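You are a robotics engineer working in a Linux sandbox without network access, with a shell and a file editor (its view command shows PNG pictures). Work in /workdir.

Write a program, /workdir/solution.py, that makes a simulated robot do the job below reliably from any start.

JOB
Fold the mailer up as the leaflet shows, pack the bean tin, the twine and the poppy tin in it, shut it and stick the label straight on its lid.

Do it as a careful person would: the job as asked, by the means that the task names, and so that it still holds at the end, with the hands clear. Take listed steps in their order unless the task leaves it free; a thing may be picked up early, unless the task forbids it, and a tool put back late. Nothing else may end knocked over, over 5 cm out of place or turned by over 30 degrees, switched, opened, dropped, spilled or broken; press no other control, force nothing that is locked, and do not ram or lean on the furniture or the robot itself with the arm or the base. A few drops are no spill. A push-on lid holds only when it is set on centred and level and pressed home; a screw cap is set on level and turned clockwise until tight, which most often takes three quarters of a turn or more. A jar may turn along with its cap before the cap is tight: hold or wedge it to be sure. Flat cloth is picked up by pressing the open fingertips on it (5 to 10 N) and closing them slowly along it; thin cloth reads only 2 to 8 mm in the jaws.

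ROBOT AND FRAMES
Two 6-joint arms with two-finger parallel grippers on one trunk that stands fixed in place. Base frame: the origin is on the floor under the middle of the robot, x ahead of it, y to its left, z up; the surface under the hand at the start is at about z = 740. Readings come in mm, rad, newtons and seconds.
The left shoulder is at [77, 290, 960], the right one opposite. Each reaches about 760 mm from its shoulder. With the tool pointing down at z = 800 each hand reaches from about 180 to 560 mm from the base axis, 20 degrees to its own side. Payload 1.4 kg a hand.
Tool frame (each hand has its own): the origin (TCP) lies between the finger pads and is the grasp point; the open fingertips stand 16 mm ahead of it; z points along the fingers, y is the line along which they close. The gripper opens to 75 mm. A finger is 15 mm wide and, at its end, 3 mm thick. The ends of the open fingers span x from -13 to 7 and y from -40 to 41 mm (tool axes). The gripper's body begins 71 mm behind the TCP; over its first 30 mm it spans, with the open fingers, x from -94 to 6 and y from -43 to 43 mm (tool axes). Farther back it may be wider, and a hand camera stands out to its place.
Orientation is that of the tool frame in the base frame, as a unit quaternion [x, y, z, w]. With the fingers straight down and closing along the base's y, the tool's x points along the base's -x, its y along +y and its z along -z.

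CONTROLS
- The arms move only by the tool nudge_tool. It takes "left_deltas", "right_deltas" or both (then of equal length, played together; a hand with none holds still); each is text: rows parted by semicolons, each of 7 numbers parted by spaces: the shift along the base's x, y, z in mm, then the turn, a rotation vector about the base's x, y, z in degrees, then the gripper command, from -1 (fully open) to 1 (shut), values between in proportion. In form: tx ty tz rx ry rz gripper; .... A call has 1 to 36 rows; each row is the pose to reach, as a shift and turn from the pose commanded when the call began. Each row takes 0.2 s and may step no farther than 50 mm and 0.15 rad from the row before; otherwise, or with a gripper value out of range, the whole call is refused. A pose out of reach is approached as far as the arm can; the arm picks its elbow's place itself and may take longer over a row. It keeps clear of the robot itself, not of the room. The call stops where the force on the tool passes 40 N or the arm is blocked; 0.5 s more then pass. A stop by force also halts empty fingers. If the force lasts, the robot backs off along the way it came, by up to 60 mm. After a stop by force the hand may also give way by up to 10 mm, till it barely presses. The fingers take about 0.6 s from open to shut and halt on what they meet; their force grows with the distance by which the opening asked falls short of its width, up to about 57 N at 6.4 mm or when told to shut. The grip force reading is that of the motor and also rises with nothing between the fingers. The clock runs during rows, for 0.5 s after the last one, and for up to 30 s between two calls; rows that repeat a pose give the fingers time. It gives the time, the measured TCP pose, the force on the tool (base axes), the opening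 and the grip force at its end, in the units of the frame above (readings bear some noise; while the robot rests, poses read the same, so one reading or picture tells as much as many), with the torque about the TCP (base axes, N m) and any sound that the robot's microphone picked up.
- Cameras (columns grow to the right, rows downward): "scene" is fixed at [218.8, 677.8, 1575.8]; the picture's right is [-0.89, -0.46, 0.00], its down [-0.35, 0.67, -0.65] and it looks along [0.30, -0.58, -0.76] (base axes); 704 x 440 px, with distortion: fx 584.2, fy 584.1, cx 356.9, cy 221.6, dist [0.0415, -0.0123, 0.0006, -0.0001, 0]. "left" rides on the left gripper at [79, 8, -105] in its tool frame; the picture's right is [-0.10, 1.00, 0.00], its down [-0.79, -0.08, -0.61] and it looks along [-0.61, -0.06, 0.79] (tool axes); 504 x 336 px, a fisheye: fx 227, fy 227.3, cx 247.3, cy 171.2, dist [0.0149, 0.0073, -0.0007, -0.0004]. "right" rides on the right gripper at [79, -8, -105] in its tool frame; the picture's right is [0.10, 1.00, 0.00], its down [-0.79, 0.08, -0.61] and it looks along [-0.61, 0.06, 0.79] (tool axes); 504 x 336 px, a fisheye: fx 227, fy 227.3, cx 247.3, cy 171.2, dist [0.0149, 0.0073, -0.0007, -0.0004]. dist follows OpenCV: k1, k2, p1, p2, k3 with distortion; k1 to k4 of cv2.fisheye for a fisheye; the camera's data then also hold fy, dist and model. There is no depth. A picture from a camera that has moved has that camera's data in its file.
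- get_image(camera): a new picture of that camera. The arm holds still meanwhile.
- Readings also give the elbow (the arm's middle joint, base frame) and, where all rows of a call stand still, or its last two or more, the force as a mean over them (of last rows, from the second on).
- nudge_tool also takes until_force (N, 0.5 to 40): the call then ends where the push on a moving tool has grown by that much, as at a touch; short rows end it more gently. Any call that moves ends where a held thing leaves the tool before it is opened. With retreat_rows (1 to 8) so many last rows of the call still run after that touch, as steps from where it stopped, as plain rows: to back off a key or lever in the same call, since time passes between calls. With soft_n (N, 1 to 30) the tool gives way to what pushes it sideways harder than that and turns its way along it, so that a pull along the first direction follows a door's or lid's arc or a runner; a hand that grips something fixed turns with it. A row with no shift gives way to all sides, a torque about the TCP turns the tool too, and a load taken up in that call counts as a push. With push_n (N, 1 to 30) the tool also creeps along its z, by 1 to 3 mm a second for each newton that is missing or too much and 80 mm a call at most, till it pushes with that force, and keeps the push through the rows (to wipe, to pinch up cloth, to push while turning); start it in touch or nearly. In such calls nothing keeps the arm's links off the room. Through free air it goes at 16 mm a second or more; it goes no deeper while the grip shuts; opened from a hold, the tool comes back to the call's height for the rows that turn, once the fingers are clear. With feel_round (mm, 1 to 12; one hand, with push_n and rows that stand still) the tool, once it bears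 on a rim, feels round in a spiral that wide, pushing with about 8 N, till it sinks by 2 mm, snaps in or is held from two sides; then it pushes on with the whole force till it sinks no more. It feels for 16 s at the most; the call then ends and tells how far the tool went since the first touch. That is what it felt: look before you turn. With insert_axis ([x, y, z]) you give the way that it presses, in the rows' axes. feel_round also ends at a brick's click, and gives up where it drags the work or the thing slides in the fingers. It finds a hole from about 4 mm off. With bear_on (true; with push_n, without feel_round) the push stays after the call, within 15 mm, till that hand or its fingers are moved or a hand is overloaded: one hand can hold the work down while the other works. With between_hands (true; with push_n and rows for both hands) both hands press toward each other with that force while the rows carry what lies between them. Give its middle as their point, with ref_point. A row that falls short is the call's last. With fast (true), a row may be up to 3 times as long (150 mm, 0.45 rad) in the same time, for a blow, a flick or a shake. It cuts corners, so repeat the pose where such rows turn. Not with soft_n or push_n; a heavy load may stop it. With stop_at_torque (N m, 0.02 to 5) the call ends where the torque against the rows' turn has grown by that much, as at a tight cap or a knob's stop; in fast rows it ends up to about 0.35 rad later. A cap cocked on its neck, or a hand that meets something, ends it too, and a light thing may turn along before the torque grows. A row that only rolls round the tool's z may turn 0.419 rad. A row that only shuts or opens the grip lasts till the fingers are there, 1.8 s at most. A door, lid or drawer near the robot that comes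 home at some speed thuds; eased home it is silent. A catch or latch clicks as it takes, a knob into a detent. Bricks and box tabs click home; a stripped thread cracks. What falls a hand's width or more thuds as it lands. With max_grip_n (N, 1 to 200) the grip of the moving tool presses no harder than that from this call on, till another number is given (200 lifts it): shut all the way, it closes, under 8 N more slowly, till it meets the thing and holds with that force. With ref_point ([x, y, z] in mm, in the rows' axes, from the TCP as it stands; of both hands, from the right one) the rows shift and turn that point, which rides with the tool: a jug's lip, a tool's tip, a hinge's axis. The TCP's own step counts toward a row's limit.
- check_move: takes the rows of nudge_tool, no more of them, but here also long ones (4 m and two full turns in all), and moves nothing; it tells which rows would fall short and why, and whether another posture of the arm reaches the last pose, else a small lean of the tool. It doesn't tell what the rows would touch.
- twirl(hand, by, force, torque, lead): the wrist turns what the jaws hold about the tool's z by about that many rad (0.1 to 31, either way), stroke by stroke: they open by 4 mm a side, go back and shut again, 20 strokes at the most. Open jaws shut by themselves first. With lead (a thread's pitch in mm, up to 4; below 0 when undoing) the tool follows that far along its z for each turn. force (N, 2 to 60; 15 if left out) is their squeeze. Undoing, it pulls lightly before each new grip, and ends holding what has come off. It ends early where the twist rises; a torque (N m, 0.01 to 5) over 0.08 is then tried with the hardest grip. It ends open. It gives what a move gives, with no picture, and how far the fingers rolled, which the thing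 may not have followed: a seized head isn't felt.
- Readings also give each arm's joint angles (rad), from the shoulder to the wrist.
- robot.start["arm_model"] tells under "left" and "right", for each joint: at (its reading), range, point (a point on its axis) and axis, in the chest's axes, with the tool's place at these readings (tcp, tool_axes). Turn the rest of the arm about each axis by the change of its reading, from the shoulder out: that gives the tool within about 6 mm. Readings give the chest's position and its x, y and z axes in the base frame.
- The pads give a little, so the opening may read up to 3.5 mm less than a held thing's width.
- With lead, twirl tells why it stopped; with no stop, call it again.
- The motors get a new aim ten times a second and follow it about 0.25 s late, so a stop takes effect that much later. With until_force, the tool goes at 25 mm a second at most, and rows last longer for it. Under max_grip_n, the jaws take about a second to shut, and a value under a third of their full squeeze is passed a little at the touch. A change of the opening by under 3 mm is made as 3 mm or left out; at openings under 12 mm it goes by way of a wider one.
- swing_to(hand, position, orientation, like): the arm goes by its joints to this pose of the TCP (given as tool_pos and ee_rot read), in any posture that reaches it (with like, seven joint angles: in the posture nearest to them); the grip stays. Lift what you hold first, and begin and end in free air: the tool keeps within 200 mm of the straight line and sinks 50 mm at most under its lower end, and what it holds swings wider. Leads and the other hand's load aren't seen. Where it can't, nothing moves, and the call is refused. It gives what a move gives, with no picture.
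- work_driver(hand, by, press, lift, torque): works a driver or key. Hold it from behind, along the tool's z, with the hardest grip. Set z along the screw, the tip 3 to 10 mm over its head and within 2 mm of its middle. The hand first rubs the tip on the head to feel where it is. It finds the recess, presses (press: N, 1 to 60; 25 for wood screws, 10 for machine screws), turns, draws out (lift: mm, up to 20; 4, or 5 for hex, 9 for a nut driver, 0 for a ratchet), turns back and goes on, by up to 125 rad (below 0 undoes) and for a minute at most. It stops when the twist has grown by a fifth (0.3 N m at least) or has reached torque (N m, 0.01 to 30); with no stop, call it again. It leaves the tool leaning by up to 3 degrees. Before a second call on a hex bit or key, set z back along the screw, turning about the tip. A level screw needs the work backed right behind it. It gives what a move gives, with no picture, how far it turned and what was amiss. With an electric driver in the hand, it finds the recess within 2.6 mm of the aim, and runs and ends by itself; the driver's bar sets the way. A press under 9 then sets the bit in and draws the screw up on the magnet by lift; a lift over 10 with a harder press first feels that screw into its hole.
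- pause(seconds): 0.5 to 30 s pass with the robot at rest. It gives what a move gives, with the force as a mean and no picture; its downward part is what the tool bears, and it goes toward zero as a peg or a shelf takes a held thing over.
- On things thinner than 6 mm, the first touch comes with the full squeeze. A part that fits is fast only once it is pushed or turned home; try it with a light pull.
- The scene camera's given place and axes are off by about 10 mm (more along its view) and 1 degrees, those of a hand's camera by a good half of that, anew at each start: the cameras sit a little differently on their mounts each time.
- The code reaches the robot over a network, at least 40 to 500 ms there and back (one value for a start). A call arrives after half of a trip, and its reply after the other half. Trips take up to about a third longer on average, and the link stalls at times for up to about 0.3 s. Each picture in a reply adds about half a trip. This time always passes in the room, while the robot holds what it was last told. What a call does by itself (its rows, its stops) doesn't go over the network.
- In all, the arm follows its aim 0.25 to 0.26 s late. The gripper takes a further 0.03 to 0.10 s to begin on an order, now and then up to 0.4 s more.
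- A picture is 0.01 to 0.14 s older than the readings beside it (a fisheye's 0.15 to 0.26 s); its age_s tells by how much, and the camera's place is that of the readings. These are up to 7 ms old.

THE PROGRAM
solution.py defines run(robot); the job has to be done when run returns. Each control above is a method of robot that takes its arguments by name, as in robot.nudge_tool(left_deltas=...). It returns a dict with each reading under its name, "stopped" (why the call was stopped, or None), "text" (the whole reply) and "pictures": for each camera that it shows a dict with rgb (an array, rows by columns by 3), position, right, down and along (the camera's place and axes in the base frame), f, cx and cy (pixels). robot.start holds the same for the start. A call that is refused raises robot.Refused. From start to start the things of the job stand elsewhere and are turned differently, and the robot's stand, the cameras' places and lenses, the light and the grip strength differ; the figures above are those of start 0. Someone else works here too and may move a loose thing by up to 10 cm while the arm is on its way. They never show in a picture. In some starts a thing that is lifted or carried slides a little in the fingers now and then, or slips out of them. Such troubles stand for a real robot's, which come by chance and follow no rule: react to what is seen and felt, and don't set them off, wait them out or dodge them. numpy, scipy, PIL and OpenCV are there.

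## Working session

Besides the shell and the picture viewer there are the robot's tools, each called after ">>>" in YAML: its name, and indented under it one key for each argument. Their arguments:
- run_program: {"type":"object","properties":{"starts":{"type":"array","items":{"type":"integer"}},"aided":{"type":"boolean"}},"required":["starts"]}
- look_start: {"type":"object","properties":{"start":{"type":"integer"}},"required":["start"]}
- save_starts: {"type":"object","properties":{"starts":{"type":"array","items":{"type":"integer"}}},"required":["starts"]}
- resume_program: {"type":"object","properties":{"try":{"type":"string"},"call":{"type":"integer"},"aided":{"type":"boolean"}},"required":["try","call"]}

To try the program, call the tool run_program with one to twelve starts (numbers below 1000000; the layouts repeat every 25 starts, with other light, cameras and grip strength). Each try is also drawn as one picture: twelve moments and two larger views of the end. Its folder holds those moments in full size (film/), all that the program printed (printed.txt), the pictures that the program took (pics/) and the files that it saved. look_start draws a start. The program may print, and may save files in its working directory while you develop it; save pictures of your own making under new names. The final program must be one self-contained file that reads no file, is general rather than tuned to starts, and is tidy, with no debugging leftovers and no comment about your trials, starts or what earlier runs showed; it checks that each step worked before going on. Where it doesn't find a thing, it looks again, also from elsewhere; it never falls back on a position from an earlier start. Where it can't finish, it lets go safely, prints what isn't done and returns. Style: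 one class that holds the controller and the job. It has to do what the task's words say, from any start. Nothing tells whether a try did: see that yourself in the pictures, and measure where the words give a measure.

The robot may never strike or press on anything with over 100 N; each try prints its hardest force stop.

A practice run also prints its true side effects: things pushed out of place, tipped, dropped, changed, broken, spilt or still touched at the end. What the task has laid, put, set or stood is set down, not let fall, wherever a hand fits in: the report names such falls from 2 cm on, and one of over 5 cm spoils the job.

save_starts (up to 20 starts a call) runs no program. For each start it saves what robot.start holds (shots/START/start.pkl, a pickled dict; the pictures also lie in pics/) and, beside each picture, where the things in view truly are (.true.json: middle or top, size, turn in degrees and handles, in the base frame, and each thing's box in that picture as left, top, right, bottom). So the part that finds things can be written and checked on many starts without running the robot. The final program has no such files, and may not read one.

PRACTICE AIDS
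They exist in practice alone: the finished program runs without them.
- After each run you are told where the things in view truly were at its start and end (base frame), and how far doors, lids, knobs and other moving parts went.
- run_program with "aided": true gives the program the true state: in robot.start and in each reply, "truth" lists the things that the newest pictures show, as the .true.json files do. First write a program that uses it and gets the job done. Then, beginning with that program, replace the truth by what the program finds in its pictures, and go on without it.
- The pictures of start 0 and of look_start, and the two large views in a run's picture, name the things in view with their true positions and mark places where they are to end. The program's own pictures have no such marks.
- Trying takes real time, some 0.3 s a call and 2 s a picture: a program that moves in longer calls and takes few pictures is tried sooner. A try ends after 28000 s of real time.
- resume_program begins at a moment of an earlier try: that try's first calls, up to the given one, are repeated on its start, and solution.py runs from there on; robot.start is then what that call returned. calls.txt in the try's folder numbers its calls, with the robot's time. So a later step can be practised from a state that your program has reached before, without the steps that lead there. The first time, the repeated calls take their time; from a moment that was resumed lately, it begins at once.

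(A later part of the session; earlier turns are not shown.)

View /workdir/runs/103_start12/film.png

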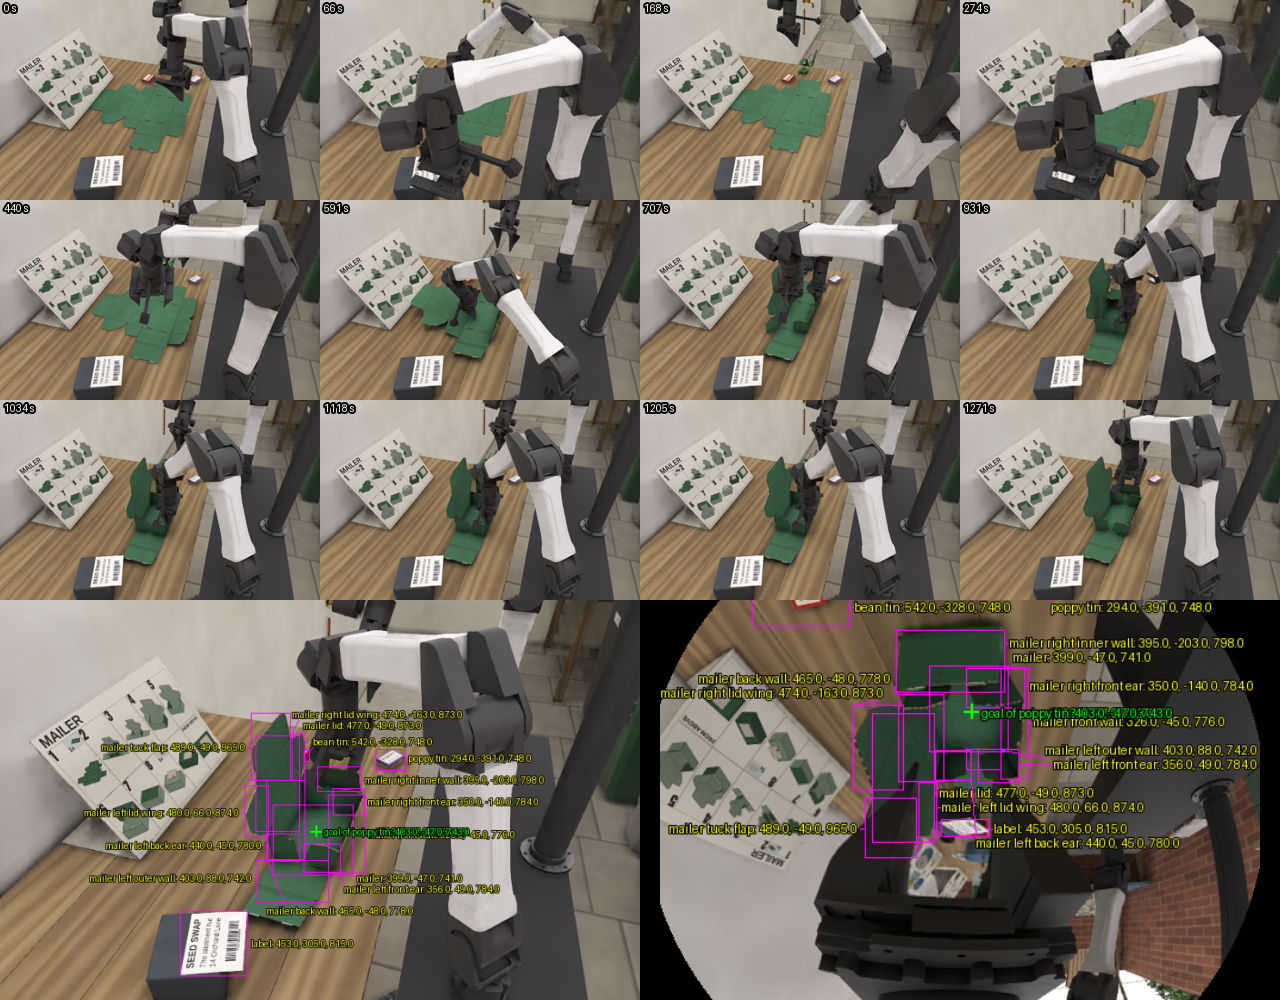

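```bash
cd /workdir/src; wc -l *.py | tail -40
```

```text
    62 dry.py
   131 hooks.py
  2138 job.py
    20 mkprobe.py
     7 off.py
   305 p1_math.py
   331 p2_vision.py
   280 p3_control.py
    57 p3a_tables.py
   219 p4_see.py
   168 p5_goods.py
   430 p6_fold.py
   141 p7_pack.py
   155 p8_label.py
    52 p9_end.py
    10 pr.py
    38 redo.py
     2 sub.py
     7 t1.py
    27 x1.py
    17 x2.py
     4 x3.py
    16 x4.py
     8 x5.py
    14 x6.py
    46 x7.py
    31 x8.py
    16 x9.py
  4732 total
```

```bash
cd /workdir/src; cat p6_fold.py
```

```text
    # ------------------------------------------------------------ making room

    def prepare(self):
        """Calibrate, find everything, clear the goods away and bring the blank before the robot."""
        self.survey_table(self.calibrate({'right': 11, 'left': 10}))
        self.spread_arms()
        for name in (*GOODS, 'label'):
            self.find(name)
        self.feeder_side = self.footprint('label')[:, 1].min()
        self.work_x = min(392, self.table.near + 112) if self.table.near > 235 else min(375, self.table.far - 328)
        self.work_y = np.clip(self.feeder_side - 285, -60, 0)
        swept = [np.add(HAND_ROOM, [x, self.work_y]) for x in (self.work_x, 400)]
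        for state in np.linspace(self.state, flat_state(self.work_x, self.work_y, 0), 12):
            swept += panel_outlines(state)
        self.park('left')
        self.clear_away(swept)
        self.rise('right', 150)
        self.look('right', LOW_VIEW)
        self.bring(self.work_x, self.work_y)
        self.calibrate({'right': 12, 'left': 13})
        self.fly('left', *HIGH_VIEW)

    def plan_drag(self, x, y):
        """Where a fingertip on the card has to start and end; friction under the card decides how it turns."""
        origin, axes = self.site('left')
        flat = self.angle('back') < 8
        centre, spin = np.array([62 if self.angle('back') < 45 else 20, 0, 0]), -wrapped(self.angle('yaw'))
        wanted = np.r_[([x, y, 0] + centre - origin - axes @ centre)[:2], 250 * np.radians(spin)]
        spots = [(along, across, 3) for along in (-40, 0, 40) for across in range(-220, 151, 30) if abs(across) < 165 or self.angle('right inner') < 8]
        spots = spots + [(along, across, 3) for along in (100, 170) for across in (-60, 0)] if flat else [spot for spot in spots if spot[0] < -20]
        plans = []
        for spot in spots:
            lever = np.cross(UP, yawed(spin / 2) @ axes @ (spot - centre))[:2]
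            rate = lever / (lever @ lever + 180 ** 2)
            response = np.vstack([np.eye(2) - np.outer(lever, rate), 250 * rate])
            slide = np.linalg.lstsq(response, wanted, rcond=None)[0]
            start = origin + axes @ spot
            end = start + np.r_[slide + 6 * unit(slide), 0]
            pitch, turn = reaching('right', [start + 60 * UP, end + 60 * UP])
            state, turned = self.state.copy(), np.degrees(rate @ slide)
            state[:2], state[5] = (end + yawed(turned) @ (origin - start))[:2], state[5] + turned
            jam = max(0, np.vstack(panel_outlines(state))[:, 0].max() - self.table.far) if flat else 0
            if min(start[0], end[0]) > max(280, self.table.near + 25):
                plans.append((np.linalg.norm(response @ slide - wanted) + pitch + 3 * jam, len(plans), start, end, turn, state))
        return min(plans)[2:]

    def near(self, x, y, slack):
        """Whether the mailer lies at this place, square to the robot, within (mm, mm, degrees)."""
        return bool(np.all(np.abs([self.angle('x') - x, self.angle('y') - y, wrapped(self.angle('yaw'))]) < slack))

    def bring(self, x, y):
        """Slide the unfolded mailer to a place."""
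        def drag(attempt):
            if not attempt:
                self.park('left')
            start, end, turn, state = self.plan_drag(x, y)
            spin = state[5] - self.state[5]
            turn = yawed(-spin / 2) @ turn
            self.travel('right', start + 90 * UP, turn, 0)
            self.glide('right', dict(tip=start + 9 * UP, pace=20), dict(tip=start, pace=4))
            self.slide('right', end, yawed(spin) @ turn, 11)
            self.rise('right', 100)
            self.state = state
            self.look('right', LOW_VIEW, {'base': (0, 28)} if self.angle('back') > 8 else None)

        self.until('the mailer cannot be brought into place', lambda: self.near(x, y, (9, 16, 3.5)), drag, 7)

    def carry(self, hand, x, y, yaw, press):
        """Move the mailer along with the hand that is on it."""
        tip, turn = self.arms[hand].goal
        spin = np.clip(wrapped(yaw - self.angle('yaw')), -40, 40)
        goal = np.r_[x, y, self.angle('z')] + yawed(spin) @ (tip - self.state[:3])
        way = unit(goal - tip)
        self.glide(hand, dict(load=(0.35 * way - UP) * press, rows=2), dict(tip=goal + 3 * way, turn=yawed(spin) @ turn, pace=12),
                   dict(tip=goal, load=-press * UP, rows=2))
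        self.expect(dict(x=x, y=y, yaw=self.angle('yaw') + spin))

    # ------------------------------------------------------------ breaking the creases

    def prise(self, hand, edge, inward, lean, top, length, spare):
        """Turn a flat panel up with one finger outside its free edge and the other pressing on its crease."""
        inward, edge, upright = np.r_[inward, 0.], np.r_[edge, 0.], leaning(lean)
        axis, half = np.cross(UP, inward), FULL_GAP / 2

        def load(angle, arm, force, moment=0):
            push = -force * unit(UP - 0.3 * about(axis, angle) @ upright[:, 2])
            return dict(push=push, twist=np.cross(about(axis, angle) @ inward * arm / 1000, push) + axis * moment)

        def turned(foot, arm, angle, **more):
            """The hand tilted about a point on its closing line, `arm` inward of its middle."""
            return step(foot - about(axis, angle) @ inward * arm, about(axis, angle) @ upright, **more)

        def tilt():
            closing = self.site(hand)[1].T @ self.pose(hand)[1][:, 1]
            return -np.degrees(np.arcsin(closing[2] * np.sign(closing @ inward)))

        def closing_line(arm):
            return self.where(hand) + about(axis, tilt()) @ inward * arm

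        def grip():
            """Stand on the outer finger, tilt till the inner one bears too, and close till the edge is caught."""
            arm, slope = -self.opening(hand) / 2, -4.5
            foot = closing_line(arm)
            self.anchor(hand, turned=True)
            self.move(hand, turned(foot, arm, -6, **load(0, -30, 14), rows=4),
                      turned(foot, -half, slope, **load(0, -15, 20), gap=FULL_GAP, rows=4))
            for aim, bearing, gap in PRISE_STEPS:
                slope += np.clip(aim - tilt(), 0.2, 1.5)
                self.move(hand, turned(foot + inward * (FULL_GAP - gap) / 2, -half, slope, **load(0, bearing, 20), rows=2),
                          step(gap=gap), max_grip_n=14)
                if self.reading[hand + '_grip_force'] > 9:
                    return

        overhangs = self.waypoint(hand, edge)['tip'][0] < self.table.near - 4
        foot, arm = (edge + inward * 70, half) if overhangs else (edge - inward * spare, -half)
        self.fly(hand, turned(foot, arm, -9)['at'] + 70 * UP, about(axis, -9) @ upright, FULL_GAP)
        self.move(hand, turned(foot + 22 * UP, arm, -9), turned(foot + 12 * UP, arm, -9, pace=4))
        foot -= 0.8 * (closing_line(arm) - foot) * [1, 1, 0]
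        self.move(hand, turned(foot - 3 * UP, arm, -9, pace=3))
        if overhangs:
            self.anchor(hand, turned=True)
            self.move(hand, step(**load(0, half, 18), rows=2), step(gap=52, rows=2), max_grip_n=14)
        else:
            grip()
            if self.opening(hand) < length - 3.5:
                grip()
        start, gap = tilt(), self.opening(hand)
        self.anchor(hand, turned=True)
        arm = max(gap, length) - gap / 2
        foot = closing_line(arm)
        self.move(hand, turned(foot, arm, start, **load(start, 0.7 * arm, 17), gap=max(0, gap - 15), rows=3),
                  *(turned(foot, arm, angle, **load(angle, arm, 17 - angle / 20, 0.15), rows=2 if angle == 3 else 1)
                    for angle in (3, *np.linspace(8, top, int(top / 5.5)))), wait(2), max_grip_n=12)
        self.move(hand, step(gap=FULL_GAP), max_grip_n=200)
        self.move(hand, step(push=NO_PUSH, rows=2), turned(foot + 22 * UP, arm, top - 8), turned(foot + 110 * UP, arm, 0, pace=25))

    def break_crease(self, hand, crease, edge, inward, lean, top, length):
        def act(attempt):
            if not self.near(self.work_x, self.work_y, (22, 26, 7)):
                self.bring(self.work_x, self.work_y)
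            self.fly(OTHER[hand], *HIGH_VIEW)
            self.prise(hand, edge, inward, lean, top, length, (5, 8, 3)[attempt % 3])
            self.look(hand, LOW_VIEW, {crease: (-4, 40), **({'base': (0, 28)} if crease == 'back' else {})})

        self.until(f'the {crease} crease is not broken', lambda: self.angle(crease) > 9, act, 14)

    def break_creases(self):
        """Lift the edges off the table a little, so that a finger can get under them."""
        self.look('right', LOW_VIEW)
        self.break_crease('right', 'front', (-134.3, 70), (1, 0), (0, 10, -90), 45, 73)
        for hand in ('right', 'left'):
            self.break_crease(hand, hand + ' inner', (0, STRIP_END), (0, -1), (14, 0, 0), 50, 70.5)
        self.break_crease('right', 'back', (131.4, 123), (-1, 0), (0, -5, -90), 62, 70)
        self.bring(np.clip(self.angle('x'), 372, 390), self.work_y)
        self.fly('left', *HIGH_VIEW)

    # ------------------------------------------------------------ front and back walls

    def behind_back_wall(self, angle, radius, off, lean, push=1., slide=0., y=62):
        """The step that puts the fingertips behind the back wall or the lid, this far from the bottom crease."""
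        turn, shift = panel('back', back=angle)
        return step(turn @ [WALL_X + radius, y, -off] + shift, lean, push=turn @ [-slide, 0, push], pace=20)

    def reach_behind_lid(self, hand):
        """Bring the fingertips behind the tuck flap; gives the angle at which they stand."""
        if self.angle('back') < 50:
            self.fly(hand, (200, 250, 150), (25, 45, 0), 0)
            self.move(hand, step((262, 135, 62), (30, 62, 0), pace=25), step((270, 110, 42), (30, 65, 0)), step((274, 62, 38)))
            return 0
        self.fly(hand, (30, 230, 220), (15, 45, 0), 0)
        self.move(hand, self.behind_back_wall(50, 215, 25, (20, 55, 10), 0, y=150),
                  self.behind_back_wall(50, 215, 25, (20, 66, 10), 0))
        return 50

    def fold_back_wall(self, attempt):
        """Card springs back by half, so the wall is pressed nearly flat on the base."""
        hand, behind = 'right', self.behind_back_wall
        start = self.reach_behind_lid(hand)
        self.move(hand, *(one for angle, off, lean in BACK_SWEEP if angle > start for one in (behind(angle, 215, off, lean), wait(2))))
        self.move(hand, *(one for values in BACK_PRESS for one in (behind(*values), wait(3))))
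        self.move(hand, behind(*BACK_PRESS[-1][:4], BACK_PRESS[-1][4] + 2 * attempt), wait(8 + 5 * attempt))
        self.move(hand, *(behind(*values) for values in BACK_RELEASE), step((120, 170, 260), (15, 45, 0), pace=25))
        self.expect({'back': 86, 'base': 0, 'left back_ear': -20, 'right back_ear': -20})
        self.look(hand, HIGH_VIEW, {'back': (0, 100), 'lid': (-10, 30)})

    def fold_front_wall(self, attempt):
        """Hook the wall with one finger and fold it well past upright."""
        hand, y, lean = 'right', 15, (np.interp(self.angle('x'), [345, 360], [4, 12]), 28, -82)

        def hooked(angle, share=1.):
            gap = np.interp(angle, [30, 75], [FULL_GAP, 42])
            at = (on_panel('front', [-134.3, y, 0], front=angle) + [4, 0, -17] if angle < 80
                  else on_panel('front', [-119, y, -1.5], front=angle))
            push = (panel('front', front=angle)[0][:, 2] * np.interp(angle, [100, 140], [2.2, 3.2 + attempt])
                    + [np.interp(angle, [40, 80], [1.5, 0]), 0, 0])
            return step(at, (np.interp(angle, [75, 115], [lean[0], 22]), *lean[1:]), gap=gap, finger=-gap / 2, push=share * push)

        start = self.angle('front') if self.angle('front') > 40 else 0
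        self.fly(hand, (-90, 150, 200), (10, 20, -70), FULL_GAP)
        if start:
            self.fly(hand, (-135, y, 110), lean, finger=-37.5)
            self.move(hand, step((-135, y, 45), finger=-37.5))
        else:
            self.fly(hand, (-145, y, 70), lean, finger=-37.5)
            self.move(hand, step((-145, y, 15), finger=-37.5), step((-145, y, 5), finger=-37.5, pace=4), wait(2),
                      step((-128, y, 5), finger=-37.5, push=(2.5, 0, 0), rows=4), wait(2))
        self.move(hand, *(one for angle in (30, 45, 60, 75, 95, 115, 130) if angle > start - 15
                          for one in (hooked(angle), wait(3))), wait(10))
        self.move(hand, *(hooked(angle, 0) for angle in (115, 100, 85)), step((-112, y, 55), lean, gap=60, finger=-30),
                  step((-115, y, 110), finger=-30, pace=20))
        self.fly(hand, (-90, 150, 200), (10, 20, -70))
        self.expect({'front': 66})
        self.look(hand, HIGH_VIEW, {'front': (0, 100)})

    def raise_front_wall(self):
        """The other hand holds the base in line with the push; anywhere else the mailer would turn about it."""
        self.hold_down('left', (32, 20), (-18, 24, -90), 14, 0, 85)
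        self.expect({'base': 0})
        self.look('right', HIGH_VIEW, {'back': (0, 40)})
        self.until('the front wall does not stand', lambda: self.angle('front') > 54, self.fold_front_wall)
        self.rise('left', 150)

    def raise_back_wall(self):
        """The other hand holds the end of the side strip, where the lid passes clear of it."""
        self.fly('left', (-30, 215, 150), (10, 15, 0), 52)
        self.hold_down('left', (-6, 198), (8, 12, 0), 18, 52, 100)
        self.expect({'left inner': 0})
        self.look('right', HIGH_VIEW, {'back': (0, 40)})
        self.until('the back wall does not stand', lambda: self.angle('back') > 81, self.fold_back_wall)
        self.rise('left', 100)
        self.expect({'left inner': 13})
        self.fly('left', *HIGH_VIEW)

    def hold_front_wall(self, hand, y=None):
        """Hold the mailer by its front wall, and that wall upright, at a place where the other arm reaches all round."""
        x, y = np.clip(self.table.near + 64, 388, 396), self.work_y if y is None else y

        def carry(_):
            self.carry(hand, x, y, 0, 3)
            self.bear_down(hand, 12)
            self.look(OTHER[hand])

        if self.holder == hand:
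            return
        self.release_front_wall()
        self.holder, top = hand, on_panel('front', [-128, 55, 0], front=self.angle('front'))[0]
        self.fly(hand, (-70, 190, 170), (0, 15, -80), 50)
        self.fly(hand, (top, 55, 115), (1.5, 20, -90))
        self.move(hand, step((top, 55, 52), pace=12), step((-WALL_X - 1, 55, 48), pace=5, gap=0), wait(4), max_grip_n=40)
        self.anchor(hand)
        self.bear_down(hand, 12)
        self.expect({'front': 90})
        self.look(OTHER[hand], HIGH_VIEW, {'front': (50, 100)})
        self.until('the mailer cannot be slid into place', lambda: self.near(x, y, (12, 20, 4)), carry)

    def release_front_wall(self, unsure=None):
        hand, self.holder = self.holder, None
        if hand:
            self.move(hand, step(push=NO_PUSH, rows=2), step(gap=55, rows=4), max_grip_n=200)
            self.rise(hand, 125)
            self.look(hand, HIGH_VIEW, {'front': (50, 100), **(unsure or {})})

    # ------------------------------------------------------------ ears

    def fold_ear(self, hand, wall, force):
        """Sweep an ear round, low down, till it nearly lies on its wall."""
        ear, sign, stand = wall + '_ear', 1 if wall == 'back' else -1, self.angle(wall)
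        first = self.angle(f'{hand} {ear}') if self.angle(f'{hand} {ear}') > 10 else min(-8, self.angle(f'{hand} {ear}'))
        path = [(first, *EAR_SWEEP[wall][0][1:]), *(one for one in EAR_SWEEP[wall] if one[0] > first)]

        def against(angle, off, lean, push=force):
            give = np.interp(angle, [90, 150], [0, 10]) if wall == 'back' and push else 0
            turn, shift = panel(ear, **{wall: max(stand - give, min(stand, 62)), ear: angle})
            radius = WALL_X + np.interp(angle, [30, 120], [16, 26])
            return step(turn @ [sign * radius, 132, -off] + shift, lean, push=turn[:, 2] * push)

        start = against(min(first, 0), path[0][1] + (20 if wall == 'back' else 12), None)['at']
        self.fly(hand, (-30, 220, 170), (10, 20, 0), 0)
        self.fly(hand, start + [0, 70, 50], path[0][2])
        self.move(hand, step(start + [0, 45, 5], pace=15), step(start), wait(2))
        self.move(hand, *(one for values in path for one in (against(*values), wait(3))), wait(8))
        jammed = np.linalg.norm((self.pose(hand)[0] - self.arms[hand].goal[0])[:2]) > 14
        out = against(75, 16, None)['at']
        self.move(hand, *(against(*values, 0) for values in EAR_SWEEP[wall][-2:2:-1]), step(out),
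                  step(out - 80 * leaning(EAR_SWEEP[wall][3][2])[:, 2], pace=20),
                  step((-30, 200, 170), (10, 20, EAR_SWEEP[wall][3][2][2]), pace=30))
        self.expect({f'{hand} {ear}': 88})
        self.look(hand, HIGH_VIEW, {f'{hand} {ear}': (-30, 110), wall: (55, 100)})
        if jammed:
            self.expect({f'{hand} {ear}': min(50, self.angle(f'{hand} {ear}'))})

    def fold_ears(self):
        def act(attempt):
            if attempt:
                self.release_front_wall()
            self.hold_front_wall(OTHER[hand])
            self.fold_ear(hand, wall, 1.8 + 1.2 * attempt)

        for hand in ('left', 'right'):
            for wall in ('front', 'back'):
                self.until(f'the {hand} {wall} ear is not in', lambda: self.angle(f'{hand} {wall}_ear') > 55, act)

    def square_back_wall(self, hand):
        """Nudge the back wall upright; a side wall only rolls over ears that stand square."""
        def nudge(attempt):
            behind = self.behind_back_wall
            self.reach_behind_lid(hand)
            self.move(hand, *(behind(angle, 215, off, lean, 1 + attempt / 2) for angle, off, lean in BACK_SWEEP[2:5]), wait(3))
            self.move(hand, behind(80, 215, 16, (10, 62, 10), 0), behind(65, 215, 20, (15, 65, 15), 0),
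                      behind(65, 239, 20, (15, 50, 10), 0, y=150))
            self.look(hand, HIGH_VIEW, {'back': (60, 100), 'lid': (-10, 30)})

        for attempt, enough in enumerate((84, 82, 80)):
            if self.angle('back') < enough:
                nudge(attempt)

    # ------------------------------------------------------------ side walls

    def raise_strip(self, hand, hook):
        """Hook the strip by its end and swing it up, which sets the side wall's bottom crease."""
        def swung(angle, lean=None, push=0.):
            return step(on_panel('outer', [ROLL_X, STRIP_END - hook, 0], outer=angle), lean, pace=10 if push else 20,
                        push=panel('outer', outer=angle)[0][:, 2] * push - [0, bool(push) and angle < 30, 0])

        self.fly(hand, (-30, 220, 170), (10, 20, 0), 0)
        self.fly(hand, (ROLL_X, 262, 60), (5, 35, 0))
        self.move(hand, step((ROLL_X, 260, 15)), step((ROLL_X, 258, 3), pace=4),
                  step((ROLL_X, 256 - hook, 3), push=(0, -2, 0), rows=4))
        self.move(hand, *(swung(angle, (5 + angle / 9, 35 - angle / 9, 0), 0.8) for angle in (8, 20, 35, 50, 65, 80, 95, 110)), wait(3))
        self.move(hand, *(swung(angle) for angle in (90, 70, 50)), step((ROLL_X, 230, 90), (10, 55, 0), pace=20))
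        self.expect({hand + ' outer': 44, hand + ' inner': 19})

    def roll_strip(self, hand):
        """Iron the strip over the ears with the pad of the upper finger, top crease first."""
        def ironing(outer, top, inner, radius, lean, gap, push, drag=0.5, off=2):
            turn, shift = panel('inner', outer=outer, top=top, inner=inner)
            return step(turn @ [ROLL_X, INNER_Y + radius, -off] + shift, (np.interp(lean, [25, 55], [20, 12]), lean, 0),
                        gap=gap, finger=-gap / 2, push=push * (turn[:, 2] + drag * turn[:, 1]))

        self.fly(hand, (ROLL_X, 230, 90), (10, 55, 0))
        self.move(hand, ironing(43, 1, 25, 15, 55, 10, 0, off=25))
        self.move(hand, *(one for values in ROLL_PATH for one in (ironing(*values), wait(3))))

    def seat_strip(self, hand):
        """Squeeze the rolled wall and rock it; True once the tabs have clicked into the base.

        Tilting the hand out lifts the inner side, so that its tabs pass over the base; tilting it in drives them down.
        """
        self.clicks = 0
        for _ in range(6):
            self.move(hand, step((ROLL_X, 95.5, 32), (20, 3, 0), push=(0, 0, -2), rows=3), step(gap=0, rows=3), max_grip_n=14)
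            width = self.opening(hand)
            if width > 12:
                self.move(hand, step((ROLL_X, 96, 34), (20, 13, 0), push=NO_PUSH, rows=6), wait(2), max_grip_n=35)
            for lean in (4, -2, -6, -10):
                if width < 20 and self.clicks < 2 and (lean > 0 or self.opening(hand) < 14):
                    self.move(hand, step((ROLL_X, 95.5, 31), (20, lean, 0), push=(0, 0, -8), rows=4), wait(2), max_grip_n=30)
            self.move(hand, step(push=NO_PUSH, rows=2), step(gap=30, rows=3), max_grip_n=200)
            if self.clicks:
                break
        self.move(hand, step((ROLL_X - 10, 95.5, 120), (20, 3, 0), pace=20))
        return self.clicks > 0

    def press_ridge(self, hand):
        """Draw a bent strip upright by its ridge and press that down on the ears, which sets the top crease."""
        def on_ridge(outer, top, inward, down, off=1.5):
            return step(on_panel('top', [ROLL_X, INNER_Y, 0], outer=outer, top=top) + [0, 1, off], RIDGE_LEAN,
                        push=(0, -inward, -down), rows=2)

        start = self.angle(hand + ' outer')
        self.fly(hand, on_ridge(start, 38, 0, 0, 70)['at'], RIDGE_LEAN, 0)
        self.move(hand, on_ridge(start, 38, 0, 0, 14), on_ridge(start, 38, 1.5, 2), wait(2))
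        self.move(hand, *(one for outer in (60, 70, 80, 90) if outer > start for one in (on_ridge(outer, 42, 3, 3), wait(2))))
        self.move(hand, on_ridge(90, 60, 4, 10), on_ridge(90, 88, 4, 20), wait(8))
        self.move(hand, on_ridge(90, 70, 2, 3), *(on_ridge(outer, 52, 0, 1) for outer in (78, 66, 55)), on_ridge(55, 52, 0, 0, 70))

    def straddle_strip(self, hand):
        """Push a bent strip upright with one finger and close the other on its inner side."""
        def astride(outer, radius, lean, gap, push, off=1.5):
            turn, shift = panel('outer', outer=outer)
            return step(turn @ [ROLL_X, WALL_Y + radius, -off] + shift, (15, lean, 0), gap=gap, finger=gap / 2, push=push * turn[:, 2])

        self.fly(hand, (ROLL_X, 175, 75), (15, 55, 0), FULL_GAP, FULL_GAP / 2)
        self.move(hand, astride(50, 58, 55, FULL_GAP, 0, 22))
        self.move(hand, *(one for values in STRADDLE_PATH for one in (astride(*values), wait(3))))

    def roll_wall(self, hand):
        def bend():
            return self.angle(hand + ' top') + self.angle(hand + ' inner')

        def look():
            self.look(hand, HIGH_VIEW, {hand + ' outer': (0, 92), hand + ' inner': (0, 110), 'back': (60, 100)})

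        def lift(attempt):
            self.raise_strip(hand, 16 + 4 * attempt)
            look()

        def act(_):
            self.until(f'the {hand} strip does not rise', lambda: self.angle(hand + ' outer') > 30, lift, 4)
            self.square_back_wall(hand)
            self.fly(hand, (-30, 220, 170), (10, 20, 0), 0)
            if bend() < 60:
                self.roll_strip(hand)
            elif self.angle(hand + ' outer') > 75:
                self.fly(hand, (ROLL_X - 10, 95.5, 120), (20, 3, 0), 34)
            else:
                self.press_ridge(hand)
                self.straddle_strip(hand)
            if self.seat_strip(hand):
                self.locked = {**self.locked, **{f'{hand} {crease}': angle for crease, angle in ROLLED.items()}}
                self.locked.update(front=90, back=89.5)
                self.expect(self.locked)
            else:
                self.expect({hand + ' outer': 51, hand + ' top': 40, hand + ' inner': 70})
                look()
                if self.angle(hand + ' outer') > 75:
                    self.expect({f'{hand} {crease}': angle for crease, angle in ROLLED.items()})

        self.until(f'the {hand} wall is not rolled', lambda: hand + ' outer' in self.locked, act, 4)
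        self.fly(hand, *HIGH_VIEW)

    def roll_right_wall(self):
        self.hold_front_wall('left')
        self.roll_wall('right')

    def roll_left_wall(self):
        self.hold_front_wall('right', min(self.work_y, self.feeder_side - 360))
        self.roll_wall('left')
        self.carry('right', 390, -35, 0, 3)
        self.release_front_wall()
```

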